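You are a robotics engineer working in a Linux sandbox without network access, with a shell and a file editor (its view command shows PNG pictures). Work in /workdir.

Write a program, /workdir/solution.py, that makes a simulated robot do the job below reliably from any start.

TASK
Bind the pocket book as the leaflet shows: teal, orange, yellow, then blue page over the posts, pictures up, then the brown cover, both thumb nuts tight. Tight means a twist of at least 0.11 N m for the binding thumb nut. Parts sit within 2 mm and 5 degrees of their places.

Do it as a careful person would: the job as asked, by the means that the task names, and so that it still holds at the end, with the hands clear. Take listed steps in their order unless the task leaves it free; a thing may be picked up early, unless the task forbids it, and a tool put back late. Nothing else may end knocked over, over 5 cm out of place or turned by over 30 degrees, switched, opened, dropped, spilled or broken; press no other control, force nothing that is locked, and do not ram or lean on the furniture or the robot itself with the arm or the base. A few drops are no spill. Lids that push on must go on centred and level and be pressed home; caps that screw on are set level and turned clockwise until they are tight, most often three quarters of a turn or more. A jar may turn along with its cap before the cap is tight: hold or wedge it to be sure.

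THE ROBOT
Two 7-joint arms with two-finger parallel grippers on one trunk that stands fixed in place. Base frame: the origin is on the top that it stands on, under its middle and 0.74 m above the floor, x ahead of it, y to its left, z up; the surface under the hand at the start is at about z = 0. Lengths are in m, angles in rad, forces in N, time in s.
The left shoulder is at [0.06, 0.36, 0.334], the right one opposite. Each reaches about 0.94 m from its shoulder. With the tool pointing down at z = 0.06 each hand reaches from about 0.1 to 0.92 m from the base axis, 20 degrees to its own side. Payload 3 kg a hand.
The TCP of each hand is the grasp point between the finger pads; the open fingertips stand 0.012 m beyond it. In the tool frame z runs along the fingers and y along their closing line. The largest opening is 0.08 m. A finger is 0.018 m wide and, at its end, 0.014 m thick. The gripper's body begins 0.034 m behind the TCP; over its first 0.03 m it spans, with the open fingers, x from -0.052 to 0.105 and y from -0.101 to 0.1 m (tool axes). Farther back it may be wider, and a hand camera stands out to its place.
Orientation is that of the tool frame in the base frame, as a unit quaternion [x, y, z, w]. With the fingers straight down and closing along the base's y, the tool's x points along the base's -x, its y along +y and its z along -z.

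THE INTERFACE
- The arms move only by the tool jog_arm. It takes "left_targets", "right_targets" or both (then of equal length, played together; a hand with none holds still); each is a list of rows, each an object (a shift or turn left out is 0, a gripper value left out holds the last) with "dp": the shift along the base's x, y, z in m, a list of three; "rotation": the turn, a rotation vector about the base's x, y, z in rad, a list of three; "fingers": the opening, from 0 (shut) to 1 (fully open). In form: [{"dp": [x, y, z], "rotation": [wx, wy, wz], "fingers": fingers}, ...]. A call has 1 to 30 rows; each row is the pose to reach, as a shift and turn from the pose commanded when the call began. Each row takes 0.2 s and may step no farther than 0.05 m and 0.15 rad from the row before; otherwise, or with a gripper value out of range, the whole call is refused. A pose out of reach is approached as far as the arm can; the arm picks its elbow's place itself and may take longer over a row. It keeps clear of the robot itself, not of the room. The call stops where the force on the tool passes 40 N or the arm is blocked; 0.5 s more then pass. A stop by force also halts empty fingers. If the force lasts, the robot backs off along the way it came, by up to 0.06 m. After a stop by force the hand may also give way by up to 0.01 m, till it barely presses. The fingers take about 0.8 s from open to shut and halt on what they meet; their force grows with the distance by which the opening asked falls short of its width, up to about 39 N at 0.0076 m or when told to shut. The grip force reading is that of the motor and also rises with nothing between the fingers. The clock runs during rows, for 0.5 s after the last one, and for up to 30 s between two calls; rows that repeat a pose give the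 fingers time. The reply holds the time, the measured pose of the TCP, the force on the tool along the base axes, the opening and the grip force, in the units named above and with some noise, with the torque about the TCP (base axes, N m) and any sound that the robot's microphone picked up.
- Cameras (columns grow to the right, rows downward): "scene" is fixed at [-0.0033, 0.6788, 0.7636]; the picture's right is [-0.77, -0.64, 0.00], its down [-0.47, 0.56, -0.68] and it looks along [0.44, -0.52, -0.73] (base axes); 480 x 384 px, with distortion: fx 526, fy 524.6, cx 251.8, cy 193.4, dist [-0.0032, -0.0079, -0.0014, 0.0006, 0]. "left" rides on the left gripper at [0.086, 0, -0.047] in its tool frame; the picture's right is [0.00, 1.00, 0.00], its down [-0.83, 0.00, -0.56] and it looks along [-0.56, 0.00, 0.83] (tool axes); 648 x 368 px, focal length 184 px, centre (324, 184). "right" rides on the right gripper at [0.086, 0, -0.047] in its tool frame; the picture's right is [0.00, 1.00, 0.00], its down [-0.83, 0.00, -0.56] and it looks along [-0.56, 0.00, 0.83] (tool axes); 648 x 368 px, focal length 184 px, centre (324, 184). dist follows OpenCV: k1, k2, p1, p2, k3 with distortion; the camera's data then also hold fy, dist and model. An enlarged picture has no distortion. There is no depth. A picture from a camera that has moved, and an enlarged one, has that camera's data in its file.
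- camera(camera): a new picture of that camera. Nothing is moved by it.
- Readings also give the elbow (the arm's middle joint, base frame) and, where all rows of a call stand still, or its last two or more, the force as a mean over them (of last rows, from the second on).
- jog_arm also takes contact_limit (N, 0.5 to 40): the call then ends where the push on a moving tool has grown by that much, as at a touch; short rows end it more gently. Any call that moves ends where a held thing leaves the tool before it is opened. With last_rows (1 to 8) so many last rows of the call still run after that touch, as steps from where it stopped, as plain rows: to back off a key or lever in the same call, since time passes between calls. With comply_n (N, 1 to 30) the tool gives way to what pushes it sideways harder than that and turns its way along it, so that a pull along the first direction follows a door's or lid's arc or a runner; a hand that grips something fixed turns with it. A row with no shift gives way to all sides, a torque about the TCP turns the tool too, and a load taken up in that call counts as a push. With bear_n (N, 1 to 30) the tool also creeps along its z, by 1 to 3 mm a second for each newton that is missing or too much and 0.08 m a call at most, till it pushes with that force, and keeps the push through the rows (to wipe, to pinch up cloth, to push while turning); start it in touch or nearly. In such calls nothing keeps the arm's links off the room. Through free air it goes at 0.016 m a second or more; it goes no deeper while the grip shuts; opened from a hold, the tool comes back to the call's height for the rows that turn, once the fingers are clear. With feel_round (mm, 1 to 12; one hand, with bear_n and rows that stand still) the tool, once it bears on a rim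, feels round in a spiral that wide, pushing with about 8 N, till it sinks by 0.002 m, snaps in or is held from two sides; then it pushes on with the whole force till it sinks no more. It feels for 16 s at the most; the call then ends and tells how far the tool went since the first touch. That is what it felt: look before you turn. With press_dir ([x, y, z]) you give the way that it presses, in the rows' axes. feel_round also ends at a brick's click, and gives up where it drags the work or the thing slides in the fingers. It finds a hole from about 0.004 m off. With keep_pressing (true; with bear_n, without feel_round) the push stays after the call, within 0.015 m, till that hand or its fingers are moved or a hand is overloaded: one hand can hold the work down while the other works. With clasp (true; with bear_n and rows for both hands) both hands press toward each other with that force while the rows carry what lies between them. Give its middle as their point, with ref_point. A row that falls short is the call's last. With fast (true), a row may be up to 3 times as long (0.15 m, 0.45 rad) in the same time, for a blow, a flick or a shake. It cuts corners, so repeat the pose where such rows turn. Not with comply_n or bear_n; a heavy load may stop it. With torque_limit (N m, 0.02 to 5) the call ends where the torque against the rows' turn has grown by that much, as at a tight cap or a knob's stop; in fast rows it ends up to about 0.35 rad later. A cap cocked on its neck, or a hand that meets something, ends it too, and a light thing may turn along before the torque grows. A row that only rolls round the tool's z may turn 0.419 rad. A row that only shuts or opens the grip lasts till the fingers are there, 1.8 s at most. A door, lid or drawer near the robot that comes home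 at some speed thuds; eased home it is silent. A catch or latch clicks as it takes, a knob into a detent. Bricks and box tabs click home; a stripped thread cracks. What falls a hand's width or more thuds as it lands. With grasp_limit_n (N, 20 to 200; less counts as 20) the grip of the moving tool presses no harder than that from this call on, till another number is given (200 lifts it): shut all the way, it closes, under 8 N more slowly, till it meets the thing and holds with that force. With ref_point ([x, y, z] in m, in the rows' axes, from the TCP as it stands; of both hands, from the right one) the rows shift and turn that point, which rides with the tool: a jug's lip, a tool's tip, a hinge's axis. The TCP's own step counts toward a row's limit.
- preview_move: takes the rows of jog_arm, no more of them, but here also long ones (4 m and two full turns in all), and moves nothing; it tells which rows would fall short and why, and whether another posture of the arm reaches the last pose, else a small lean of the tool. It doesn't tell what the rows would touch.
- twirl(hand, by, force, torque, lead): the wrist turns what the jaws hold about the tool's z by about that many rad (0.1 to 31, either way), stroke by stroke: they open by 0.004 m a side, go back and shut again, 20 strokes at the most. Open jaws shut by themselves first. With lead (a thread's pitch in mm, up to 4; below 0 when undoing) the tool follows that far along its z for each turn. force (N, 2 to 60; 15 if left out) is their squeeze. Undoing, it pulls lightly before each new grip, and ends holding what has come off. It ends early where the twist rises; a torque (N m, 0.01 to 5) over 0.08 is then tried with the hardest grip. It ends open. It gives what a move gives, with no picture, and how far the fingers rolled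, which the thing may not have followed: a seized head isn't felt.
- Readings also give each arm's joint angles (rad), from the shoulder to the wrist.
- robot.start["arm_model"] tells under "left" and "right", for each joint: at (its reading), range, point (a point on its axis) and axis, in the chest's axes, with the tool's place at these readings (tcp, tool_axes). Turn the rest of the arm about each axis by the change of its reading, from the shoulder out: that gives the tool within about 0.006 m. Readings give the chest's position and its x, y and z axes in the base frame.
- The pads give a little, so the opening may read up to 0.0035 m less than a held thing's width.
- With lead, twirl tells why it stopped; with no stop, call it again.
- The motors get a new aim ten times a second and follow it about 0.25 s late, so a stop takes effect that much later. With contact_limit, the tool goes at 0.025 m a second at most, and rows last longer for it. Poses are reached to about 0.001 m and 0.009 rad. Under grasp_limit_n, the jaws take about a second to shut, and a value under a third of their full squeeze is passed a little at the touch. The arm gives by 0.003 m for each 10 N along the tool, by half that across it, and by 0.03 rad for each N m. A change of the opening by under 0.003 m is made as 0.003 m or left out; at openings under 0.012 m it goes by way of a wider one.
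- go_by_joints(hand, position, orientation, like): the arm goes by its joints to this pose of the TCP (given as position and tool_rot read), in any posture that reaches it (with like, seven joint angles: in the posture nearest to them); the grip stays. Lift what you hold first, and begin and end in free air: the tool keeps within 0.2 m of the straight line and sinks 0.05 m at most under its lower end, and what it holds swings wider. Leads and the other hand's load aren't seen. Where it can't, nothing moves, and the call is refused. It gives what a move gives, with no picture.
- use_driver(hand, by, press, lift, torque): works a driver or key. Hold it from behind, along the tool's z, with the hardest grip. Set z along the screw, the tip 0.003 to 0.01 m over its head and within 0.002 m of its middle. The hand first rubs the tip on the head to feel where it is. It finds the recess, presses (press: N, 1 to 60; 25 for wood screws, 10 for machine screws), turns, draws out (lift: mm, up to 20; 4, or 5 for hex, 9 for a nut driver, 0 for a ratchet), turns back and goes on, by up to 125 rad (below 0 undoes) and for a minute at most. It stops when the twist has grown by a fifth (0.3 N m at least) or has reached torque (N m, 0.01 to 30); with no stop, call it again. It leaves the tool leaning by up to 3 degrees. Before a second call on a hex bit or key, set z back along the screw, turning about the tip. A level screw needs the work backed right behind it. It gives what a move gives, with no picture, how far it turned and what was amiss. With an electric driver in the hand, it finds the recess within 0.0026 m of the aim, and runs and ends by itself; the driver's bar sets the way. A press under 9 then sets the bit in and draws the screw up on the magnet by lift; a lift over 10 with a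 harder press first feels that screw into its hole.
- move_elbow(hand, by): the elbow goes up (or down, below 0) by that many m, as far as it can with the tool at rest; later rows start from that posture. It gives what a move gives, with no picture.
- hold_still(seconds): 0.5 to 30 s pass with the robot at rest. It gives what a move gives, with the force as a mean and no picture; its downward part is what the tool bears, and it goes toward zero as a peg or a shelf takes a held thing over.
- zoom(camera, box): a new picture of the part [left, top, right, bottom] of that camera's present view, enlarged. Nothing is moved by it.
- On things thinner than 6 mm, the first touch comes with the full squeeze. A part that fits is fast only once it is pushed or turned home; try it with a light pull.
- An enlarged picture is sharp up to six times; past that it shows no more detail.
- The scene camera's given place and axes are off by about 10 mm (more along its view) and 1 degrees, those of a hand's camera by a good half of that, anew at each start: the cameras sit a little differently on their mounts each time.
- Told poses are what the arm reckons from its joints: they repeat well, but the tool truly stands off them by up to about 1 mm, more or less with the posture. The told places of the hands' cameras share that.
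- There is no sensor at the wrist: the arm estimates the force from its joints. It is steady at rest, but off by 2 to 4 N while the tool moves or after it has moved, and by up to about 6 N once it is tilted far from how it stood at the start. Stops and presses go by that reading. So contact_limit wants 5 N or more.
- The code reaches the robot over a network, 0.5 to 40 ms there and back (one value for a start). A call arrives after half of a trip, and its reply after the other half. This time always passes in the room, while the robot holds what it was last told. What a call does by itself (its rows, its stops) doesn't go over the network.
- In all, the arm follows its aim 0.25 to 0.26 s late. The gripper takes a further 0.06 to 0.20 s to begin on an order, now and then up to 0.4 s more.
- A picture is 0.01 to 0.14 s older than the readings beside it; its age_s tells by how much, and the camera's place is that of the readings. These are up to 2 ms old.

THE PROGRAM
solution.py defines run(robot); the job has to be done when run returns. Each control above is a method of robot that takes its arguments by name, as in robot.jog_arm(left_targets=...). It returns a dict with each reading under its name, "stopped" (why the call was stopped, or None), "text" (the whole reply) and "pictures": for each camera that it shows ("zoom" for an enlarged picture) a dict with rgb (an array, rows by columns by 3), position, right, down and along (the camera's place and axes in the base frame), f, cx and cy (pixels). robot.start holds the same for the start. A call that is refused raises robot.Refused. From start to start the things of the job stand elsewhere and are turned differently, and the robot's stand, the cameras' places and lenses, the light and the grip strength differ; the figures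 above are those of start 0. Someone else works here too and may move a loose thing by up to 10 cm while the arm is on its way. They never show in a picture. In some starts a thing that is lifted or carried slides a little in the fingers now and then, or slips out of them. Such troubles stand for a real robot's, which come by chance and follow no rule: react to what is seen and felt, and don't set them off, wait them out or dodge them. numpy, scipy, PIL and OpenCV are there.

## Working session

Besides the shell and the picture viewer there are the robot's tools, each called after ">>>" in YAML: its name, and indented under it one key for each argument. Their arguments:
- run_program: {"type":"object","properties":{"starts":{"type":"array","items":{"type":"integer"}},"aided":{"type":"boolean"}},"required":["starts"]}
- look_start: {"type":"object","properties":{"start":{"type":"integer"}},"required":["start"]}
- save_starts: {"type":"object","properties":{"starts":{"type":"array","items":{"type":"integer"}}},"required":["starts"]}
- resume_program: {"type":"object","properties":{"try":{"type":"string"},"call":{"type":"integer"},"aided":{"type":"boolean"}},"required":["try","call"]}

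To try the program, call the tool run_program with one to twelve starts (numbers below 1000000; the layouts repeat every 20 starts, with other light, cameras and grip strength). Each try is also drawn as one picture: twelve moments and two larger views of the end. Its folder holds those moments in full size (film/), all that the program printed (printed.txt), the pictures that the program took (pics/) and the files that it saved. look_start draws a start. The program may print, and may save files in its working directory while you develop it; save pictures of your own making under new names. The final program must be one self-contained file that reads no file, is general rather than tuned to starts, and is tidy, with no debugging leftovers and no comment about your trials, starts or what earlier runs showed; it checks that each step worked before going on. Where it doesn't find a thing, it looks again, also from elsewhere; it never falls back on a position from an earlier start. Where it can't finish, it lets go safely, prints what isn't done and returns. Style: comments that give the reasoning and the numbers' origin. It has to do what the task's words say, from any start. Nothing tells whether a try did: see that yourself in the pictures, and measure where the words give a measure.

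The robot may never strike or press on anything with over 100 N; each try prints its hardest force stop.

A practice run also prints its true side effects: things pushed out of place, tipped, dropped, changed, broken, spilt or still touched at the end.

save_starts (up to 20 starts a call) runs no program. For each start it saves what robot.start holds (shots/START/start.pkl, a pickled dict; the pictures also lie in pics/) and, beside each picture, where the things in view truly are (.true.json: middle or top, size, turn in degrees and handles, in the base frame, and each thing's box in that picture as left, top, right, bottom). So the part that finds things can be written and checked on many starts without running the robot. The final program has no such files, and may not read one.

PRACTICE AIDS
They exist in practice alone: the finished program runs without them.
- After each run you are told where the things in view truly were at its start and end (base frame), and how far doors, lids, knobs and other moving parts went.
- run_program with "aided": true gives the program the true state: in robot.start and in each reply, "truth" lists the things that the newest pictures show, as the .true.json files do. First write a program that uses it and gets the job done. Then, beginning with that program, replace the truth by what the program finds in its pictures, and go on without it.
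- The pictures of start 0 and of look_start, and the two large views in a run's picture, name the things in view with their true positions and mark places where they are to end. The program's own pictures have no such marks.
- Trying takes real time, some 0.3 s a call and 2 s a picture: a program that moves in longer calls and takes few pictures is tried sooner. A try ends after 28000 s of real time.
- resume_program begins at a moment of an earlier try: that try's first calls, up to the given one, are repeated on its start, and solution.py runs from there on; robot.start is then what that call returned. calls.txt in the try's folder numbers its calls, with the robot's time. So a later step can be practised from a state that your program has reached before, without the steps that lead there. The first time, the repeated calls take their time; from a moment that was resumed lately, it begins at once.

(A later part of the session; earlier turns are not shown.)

```bash
cd /workdir; ls; wc -l src/*.py dev/*.py
```

```text
dev
pics
runs
shots
solution.py
src
start0
   280 src/a_parts.py
   131 src/b_sight.py
   149 src/c_search.py
   165 src/d_hand.py
   297 src/e_bench.py
   486 src/f_job.py
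    52 dev/arm0.py
     8 dev/build.py
    62 dev/coll.py
    24 dev/e10.py
    28 dev/e11.py
    33 dev/e12.py
    26 dev/e13.py
    27 dev/e14.py
    35 dev/e15.py
    21 dev/e16.py
    26 dev/e17.py
    25 dev/e18.py
    31 dev/e19.py
    22 dev/e20.py
    32 dev/e4.py
    32 dev/e5.py
    34 dev/e6.py
    40 dev/e7.py
    24 dev/e8.py
    31 dev/e9.py
    64 dev/hooks.py
    21 dev/kin.py
    32 dev/search.py
    33 dev/search2.py
    14 dev/sheet.py
    16 dev/t1.py
    24 dev/t2.py
    23 dev/t3.py
    16 dev/t4.py
    24 dev/t5.py
    15 dev/t6.py
     7 dev/t7.py
     8 dev/t8.py
    64 dev/vt.py
    25 dev/x1.py
    32 dev/x2.py
    11 dev/x_nuts.py
  2550 total
```

```bash
cd /workdir; cat src/a_parts.py src/d_hand.py
```

```text
from collections import namedtuple
from itertools import product

import cv2
import numpy as np
from scipy import ndimage
from scipy.spatial.transform import Rotation

MM = 0.001
UP = np.array([0.0, 0.0, 1.0])


# ---------------------------------------------------------------- poses

def pose(shift=(0, 0, 0), turn=(0, 0, 0)):
    """A 4 x 4 pose from a shift and a rotation vector."""
    result = np.eye(4)
    result[:3, :3] = Rotation.from_rotvec(turn).as_matrix()
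    result[:3, 3] = shift
    return result


def inverse(frame):
    return np.linalg.inv(frame)


def carry(frame, points):
    """Points given in a frame, in the axes that the frame itself is given in."""
    return np.asarray(points, float) @ frame[:3, :3].T + frame[:3, 3]


def turn_of(frame):
    return Rotation.from_matrix(frame[:3, :3]).as_rotvec()


def yaw_of(frame):
    return np.arctan2(frame[1, 0] - frame[0, 1], frame[0, 0] + frame[1, 1])


def lean_of(frame):
    """The angle between a frame's z and the vertical."""
    return np.arccos(np.clip(frame[2, 2], -1, 1))


def wrap(angle):
    return (angle + np.pi) % (2 * np.pi) - np.pi


def unit(vectors):
    vectors = np.asarray(vectors, float)
    return vectors / np.maximum(np.linalg.norm(vectors, axis=-1, keepdims=True), 1e-12)


def raised(frame, height):
    return pose(height * UP) @ frame


def level(point, yaw=0.0):
    return pose(point, (0, 0, yaw))


def tool(point, yaw=0.0, tilt=0.0):
    """A tool pose: fingers down and closing along y, then the wrist leaned
    toward +x by tilt, then the whole turned about the vertical by yaw."""
    return level(point, yaw) @ pose(turn=(0, tilt, 0)) @ pose(turn=(0, np.pi, 0))


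# ---------------------------------------------------------------- shapes

class Block:
    """An upright prism with rounded corners, given in mm. With the largest
    corner radius it is a cylinder."""

    def __init__(self, middle, size, heights, radius=0.0, drawn=True):
        self.middle = np.array([*middle, sum(heights) / 2]) * MM
        self.half = np.array([*size, heights[1] - heights[0]]) * MM / 2
        self.radius = radius * MM
        self.round = 2 * radius >= max(size)
        self.drawn = drawn

    def gap(self, points):
        """The distance of points from the block, below 0 inside it."""
        out = np.abs(points - self.middle) - self.half
        corner = out[..., :2] + self.radius
        side = (np.linalg.norm(np.maximum(corner, 0), axis=-1)
                + np.minimum(corner.max(-1), 0) - self.radius)
        both = np.stack([side, out[..., 2]], -1)
        return np.linalg.norm(np.maximum(both, 0), axis=-1) + np.minimum(both.max(-1), 0)

    def hides(self, points, eye):
        """Which points lie behind the block as seen from the eye."""
        skin = 0.1 * MM   # so that a block doesn't hide its own outline
        way = eye - points
        way[np.abs(way) < 1e-9] = 1e-9
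        ends = np.stack([(self.middle + s * (self.half - skin) - points) / way for s in (-1, 1)])
        enter, leave = np.maximum(ends.min(0).max(1), 0), np.minimum(ends.max(0).min(1), 1)
        hidden = enter < leave
        if self.radius and hidden.any():
            along = np.linspace(enter[hidden], leave[hidden], 7)[..., None]
            hidden[hidden] = (self.gap(points[hidden] + along * way[hidden]) < -skin / 2).any(0)
        return hidden

    def rim(self):
        """Points round the block's side, from its middle, and their outward normals."""
        points, normals = [], []
        core = self.half[:2] - self.radius
        step = max(2 * MM, self.half.max() / 50)
        arc = (np.arange(10 if self.radius > 8 * MM else 4) + 0.5)
        for quarter, signs in enumerate([(1, 1), (-1, 1), (-1, -1), (1, -1)]):
            if self.radius > MM:
                angles = (quarter + arc / len(arc)) * np.pi / 2
                normals += list(np.stack([np.cos(angles), np.sin(angles)], 1))
                points += list(core * signs + self.radius * np.array(normals[-len(arc):]))
            axis, sign = quarter % 2, signs[0]
            count = int(2 * core[1 - axis] / step)
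            for share in (np.arange(count) + 0.5) / max(count, 1):
                normals.append(np.eye(2)[axis] * sign)
                points.append(self.half[:2] * normals[-1]
                              + np.eye(2)[1 - axis] * core[1 - axis] * (2 * share - 1))
        return np.pad(points, ((0, 0), (0, 1))), np.pad(normals, ((0, 0), (0, 1)))


def cylinder(middle, diameter, heights, drawn=True):
    return Block(middle, (diameter, diameter), heights, diameter / 2, drawn)


class Thing:
    """A rigid thing made of blocks, and where it is believed to be. Marks are
    flat outlines on its faces, such as the rims of holes."""

    def __init__(self, name, blocks, marks=()):
        self.name, self.blocks, self.pose = name, blocks, None
        points, tangents, drawn = [], [], []
        for block in [*blocks, *marks]:
            rim, normals = block.rim()
            if block in blocks:
                # Where one block adjoins another (a page and its tab) there is no edge.
                beyond = block.middle + rim + 0.3 * MM * normals
                free = np.all([b.gap(beyond) > 0 for b in blocks], 0)
                rim, normals = rim[free], normals[free]
            for height in {block.half[2], -block.half[2]}:
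                points.append(block.middle + rim + height * UP)
                tangents.append(np.cross(UP, normals))
                drawn += [block.drawn] * len(rim)
        self.hull = np.concatenate(points)
        self.rims, self.tangents = self.hull[drawn], np.concatenate(tangents)[drawn]

    @property
    def place(self):
        return self.pose[:3, 3]

    @property
    def points(self):
        return carry(self.pose, self.hull)

    def at(self, frame):
        """A copy of the thing at another pose."""
        twin = Thing.__new__(Thing)
        twin.__dict__.update(self.__dict__, pose=frame.copy())
        return twin

    def gap(self, points):
        local = carry(inverse(self.pose), points)
        return np.min([block.gap(local) for block in self.blocks], 0)

    def distance(self, other):
        """How near two things come to each other; below 0 where they overlap."""
        mine, theirs = self.points, other.points
        apart = max((mine.min(0) - theirs.max(0)).max(), (theirs.min(0) - mine.max(0)).max())
        return apart if apart > 0.04 else min(self.gap(theirs).min(), other.gap(mine).min())

    def hides(self, points, eye):
        back = inverse(self.pose)
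        points, eye = carry(back, points), carry(back, eye)
        return np.any([block.hides(points, eye) for block in self.blocks], 0)

    def edges(self, eye):
        """Points on the thing's edges and their directions: the rims of its
        blocks, and the two lines along which a cylinder's side turns out of sight."""
        points, tangents = [self.rims], [self.tangents]
        eye = carry(inverse(self.pose), eye)
        for block in self.blocks:
            away = (eye - block.middle)[:2]
            if block.round and block.drawn and np.linalg.norm(away) > 1.2 * block.radius:
                spread = np.arccos(block.radius / np.linalg.norm(away))
                heights = np.arange(MM / 2 - block.half[2], block.half[2], MM)[:, None]
                for angle in np.arctan2(away[1], away[0]) + np.array([-spread, spread]):
                    foot = block.radius * np.array([np.cos(angle), np.sin(angle), 0])
                    points.append(block.middle + foot + heights * UP)
                    tangents.append(np.tile(UP, (len(heights), 1)))
        return (carry(self.pose, np.concatenate(points)),
                np.concatenate(tangents) @ self.pose[:3, :3].T)


# ---------------------------------------------------------------- the kit
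# Sizes in mm, measured in enlarged pictures of the parts. A flat part's origin
# is the middle of its underside, x runs along it and +y toward its holes.

SHEET = (120, 52)
POSTS = [(-38, 16), (38, 16)]
TABS = {"teal": -42, "orange": -14, "yellow": 14, "blue": 42}
ORDER = ["teal", "orange", "yellow", "blue", "brown"]
THICKNESS = {"back": 4, "teal": 3, "orange": 3, "yellow": 3, "blue": 3, "brown": 4}
POST_TOP = 27.5
NUT_WIDTH, NUT_HEIGHT = 22, 14
BOARD_TOP, MAT_TOP, RAIL_TOP = 9, 19, 17
BOARD, MAT, LEAFLET_WIDTH = (200, 620), (150, 84), 420


def sheet_shape(name, floor=0):
    """The blocks and marks of a page or cover whose underside is at a height."""
    heights = (floor, floor + THICKNESS[name])
    blocks = [Block((0, 0), SHEET, heights, 4)]
    marks = [cylinder(post, 5.8, (z, z)) for post in POSTS for z in heights if name != "back"]
    if name in TABS:
        blocks.append(Block((TABS[name], -26), (24, 16), heights, 3))
    if name == "brown":
        # Both sides of the gold line that frames its picture.
        marks += [Block((0, -7.6), (108 + line, 29.3 + line), heights[1:] * 2, 2.5) for line in (-0.9, 0.9)]
    return blocks, marks


def make_sheet(name):
    return Thing(name, *sheet_shape(name))


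def post_blocks(floor):
    """The posts above a height; each ends in a chamfer."""
    return [cylinder(post, *size) for post in POSTS
            for size in [(4.8, (floor, POST_TOP - 1.5)), (3.5, (POST_TOP - 1.5, POST_TOP))]]


def make_book(count):
    """The back cover with its posts and so many layers on it."""
    blocks, floor = [], 0
    for name in ["back", *ORDER[:count]]:
        layer, marks = sheet_shape(name, floor)
        blocks, floor = layer + blocks, floor + THICKNESS[name]
    return Thing("book", blocks + post_blocks(floor), marks)


def stack_height(count):
    return sum(THICKNESS[name] for name in ["back", *ORDER[:count]])


def make_nut():
    """The origin is the middle of the collar's underside."""
    return Thing("nut", [cylinder((0, 0), NUT_WIDTH, (4, NUT_HEIGHT)), cylinder((0, 0), 12, (0, 4))],
                 [cylinder((0, 0), 6, (NUT_HEIGHT, NUT_HEIGHT)), cylinder((0, 0), 8, (0, 0))])


def make_board():
    """The board with its mat, the rails that the pages wait on and two pegs."""
    rails = [Block((x, y), (5, 30), (BOARD_TOP, RAIL_TOP), drawn=False)
             for x in (-22, 22) for y in (-186, -102, 102, 186, 270)]
    pegs = [cylinder((x, -265), 4, (BOARD_TOP, 14), drawn=False) for x in (-35, 35)]
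    return Thing("board", [Block((0, 0), MAT, (BOARD_TOP, MAT_TOP - 1)),
                           Block((0, 0), BOARD, (0, BOARD_TOP), drawn=False)] + rails + pegs)


def make_leaflet(width):
    """The origin is the middle of its foot; x runs up its face, which leans back by 30 degrees."""
    return Thing("leaflet", [Block((155, 0), (310, width), (-100, 0))])


def make_fingers(opening):
    """The two fingers in the tool frame, at an opening in m."""
    half = opening / MM / 2
    return Thing("fingers", [Block((0, side * (half + thick / 2)), (wide, thick), reach)
                             for side in (-1, 1)
                             for wide, thick, reach in [(18, 14, (-4, 12)), (22, 25, (-34, -4))]])


def make_palm():
    """The rest of the hand in the tool frame: body, the box on its back, camera and wrist."""
    return Thing("palm", [Block((0, 0), (60, 204), (-100, -34), 15),
                          Block((-26, 0), (52, 34), (-95, -40)),
                          Block((91, 0), (28, 28), (-68, -38)),
                          Block((55, 0), (60, 20), (-95, -60)),
                          cylinder((0, 0), 150, (-280, -100))])


# ---------------------------------------------------------------- the hands

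class Setback(Exception):
    """A step didn't work; the hand withdraws, looks again and tries anew."""


class Cramped(Setback):
    """The fingers find no room at a thing."""


class Hand:
    """One arm with its gripper and camera."""

    FULL_OPENING = 0.08

    def __init__(self, robot, side):
        self.robot, self.side = robot, side
        self.sense = 1 if side == "right" else -1   # the left arm's joints are mirrored
        self.load, self.grip = None, None   # the thing in the grip, and its pose in the tool frame
        self.source = None                  # where that thing was taken from
        self.read(robot.start)
        self.aim, self.landings = self.pose.copy(), 0
        self.lens = View(robot.start["pictures"][side], self)
        self.mount = inverse(self.pose) @ self.lens.told
        self.correction = np.eye(4)
        self.wood = None
        self.surveys = 0
        self.palm = make_palm().at(np.eye(4))
        self.model = {key: np.array(value, float) for key, value in robot.start["arm_model"][side].items()}
        self.chest = np.array(robot.start["chest position"])
        self.shoulder = self.chest + self.model["point"][0]

    def read(self, reply):
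        side = self.side
        self.pose = pose(reply[f"{side}_position"], Rotation.from_quat(reply[f"{side}_tool_rot"]).as_rotvec())
        self.opening = reply[f"{side}_gripper_width"]
        self.fingers = make_fingers(self.opening).at(np.eye(4))
        self.force = np.array(reply.get(f"{side}_mean force", reply[f"{side}_contact_force"]))
        self.stopped = reply.get("stopped")
        if self.load:
            self.load.pose = self.pose @ self.grip

    def bearing(self, point):
        """The direction from the shoulder to a point."""
        return np.arctan2(*(point - self.shoulder)[1::-1])

    def heading(self, frame):
        """A tool pose's yaw, counted so that the wrist needn't pass its stop
        between any two. The middle of its range lies 0.8 rad off the bearing."""
        middle = self.bearing(frame[:3, 3]) + 0.8 * self.sense
        return middle + wrap(yaw_of(frame @ tool((0, 0, 0))) - middle)

    def reaches(self, goal):
        """Whether the arm gets to a pose with its elbow up and its joints well
        inside their ranges. In other postures the elbow swings out into the room."""
        model, bearing = self.model, self.bearing(goal[:3, 3])
        angles = np.array([self.sense * bearing, 0.3, 0, 2.4, 0, 0.8, self.sense * (bearing - self.heading(goal))])
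        for _ in range(25):
            frame, points, axes = pose(self.chest), [], []
            for point, axis, angle in zip(model["point"], unit(model["axis"]), angles - model["at"]):
                points.append(carry(frame, point))
                axes.append(frame[:3, :3] @ axis)
                joint = pose(point, angle * axis)
                joint[:3, 3] -= joint[:3, :3] @ point
                frame = frame @ joint
            tip = carry(frame, model["tcp"])
            turn = turn_of(goal[:3, :3] @ model["tool_axes"] @ frame[:3, :3].T)
            error = np.array([*(goal[:3, 3] - tip), *(0.3 * turn), -0.3 * angles[2]])
            if np.abs(error).max() < MM:
                margins = np.minimum(angles - model["range"][:, 0], model["range"][:, 1] - angles)
                return (margins > (0.2, 0.2, 0.2, 0.06, 2.0, 0.55, 0.4)).all()
            slopes = np.vstack([np.cross(axes, tip - np.array(points)).T, 0.3 * np.transpose(axes), 0.3 * np.eye(7)[2]])
            step = slopes.T @ np.linalg.solve(slopes @ slopes.T + 1e-4 * np.eye(7), error)
            angles += step / max(1, 2 * np.abs(step).max())
        return False

    def way(self, start, goal, step):
        """The rows from one pose to another."""
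        shift, yaw = goal[:3, 3] - start[:3, 3], self.heading(goal) - self.heading(start)
        count = int(np.ceil(abs(yaw) / 0.41))
        upright = np.linalg.norm(start[:3, 2] + UP) + np.linalg.norm(goal[:3, 2] + UP) < 0.03
        if upright and abs(yaw) > 0.15 and np.linalg.norm(shift) < count * MM:
            # A roll about the tool's own z may go at 0.419 rad a row, other turns at 0.15.
            turns = [start @ level((0, 0, 0), -yaw * k / count) for k in range(1, count + 1)]
        else:
            rest = turn_of(inverse(start) @ level((0, 0, 0), -yaw) @ goal)
            angle = np.linalg.norm(rest + yaw * start[2, :3])
            angle = max(angle, np.linalg.norm(rest + yaw * goal[2, :3]))
            count = int(np.ceil(max(np.linalg.norm(shift) / step, angle / 0.135, 1)))
            turns = [level((0, 0, 0), yaw * k / count) @ start @ pose(turn=rest * k / count)
                     for k in range(1, count + 1)]
        for k, row in enumerate(turns, 1):
            row[:3, 3] = start[:3, 3] + shift * k / count
        return turns

    def move(self, *goals, step=0.04, opening=None, pressing=False, **limits):
        """Go through poses in straight lines. False if the robot stopped short.

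        Rows count from the pose last commanded, which the robot doesn't tell and
        changes at a stop. So that pose is learned again from where the next moves
        land, unless they are pressing and so land short on purpose."""
        rows = [self.aim]
        for goal in goals:
            rows += self.way(rows[-1], goal, step)
            rows.append(rows[-1])   # the arm lags, and would cut the corner
        for first in range(1, len(rows), 30):
            targets = [{"dp": (row[:3, 3] - self.aim[:3, 3]).tolist(),
                        "rotation": turn_of(row @ inverse(self.aim)).tolist()} for row in rows[first:first + 30]]
            if opening is not None:
                targets[0]["fingers"] = opening / self.FULL_OPENING
            self.read(self.robot.jog_arm(**{f"{self.side}_targets": targets}, **limits))
            dev_move(self, rows[first:first + 30][-1])  #DEV
            if self.stopped:
                self.aim, self.landings = self.pose.copy(), 0
                return False
            self.aim = rows[first:first + 30][-1]
        miss = inverse(self.aim) @ self.pose
        if not pressing and np.linalg.norm(miss[:3, 3]) < 10 * MM:
            self.landings = min(self.landings + 1, 6)
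            self.aim = self.aim @ pose(miss[:3, 3] / self.landings, turn_of(miss) / self.landings)
        return True

    def go(self, *goals, **options):
        """A move through free air, which has to arrive."""
        if not self.move(*goals, **options):
            raise Setback(f"the {self.side} hand was stopped: {self.stopped}")
        if np.linalg.norm((self.pose - goals[-1])[:3, 3]) > 10 * MM:
            raise Setback(f"the {self.side} hand fell short of its goal")

    def feel(self, goal, step=5 * MM, **options):
        """A slow move that ends at a touch; True if there was none. The force
        reading is off by up to 4 N in motion, so a touch is 7 N."""
        return self.move(goal, step=step, contact_limit=7, **options)

    def set_fingers(self, opening, squeeze=200):
        row = {"fingers": opening / self.FULL_OPENING}
        self.read(self.robot.jog_arm(**{f"{self.side}_targets": [row]}, grasp_limit_n=squeeze))

    def camera_to(self, point, distance, yaw, tilt):
        """The tool pose that has a point in the middle of the camera's picture."""
        camera = tool((0, 0, 0), yaw, tilt) @ self.mount @ self.correction
        return tool(point - carry(camera, (0, 0, distance)), yaw, tilt)

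    def picture(self, box):
        size = self.lens.rgb.shape[1::-1]
        box = [int(np.clip(value, 0, limit)) for value, limit in zip(box, size * 2)]
        reply = self.robot.zoom(camera=self.side, box=box)
        body = Thing("body", self.palm.blocks[:1])
        view = View(reply["pictures"]["zoom"], self, [self.fingers.at(self.pose), body.at(self.pose)])
        dev_view(self, view, reply)  #DEV
        return view

    def look(self, *things, margin=8 * MM):
        """An enlarged picture of where some things are believed to be."""
        self.lens.told = self.pose @ self.mount
        pixels, depth = self.lens.project(np.concatenate([thing.points for thing in things]))
        border = (margin * self.lens.f / depth)[:, None]
        size = np.array(self.lens.rgb.shape[1::-1])
        # Past six times an enlargement shows no more, so no box is smaller than a sixth.
        low = np.clip((pixels - border).min(0), 0, size * 5 / 6)
        high = np.clip((pixels + border).max(0), size / 6, size)
        middle, half = (low + high) / 2, np.maximum((high - low) / 2, size / 12)
        return self.picture([*(middle - half), *(middle + half)])
```

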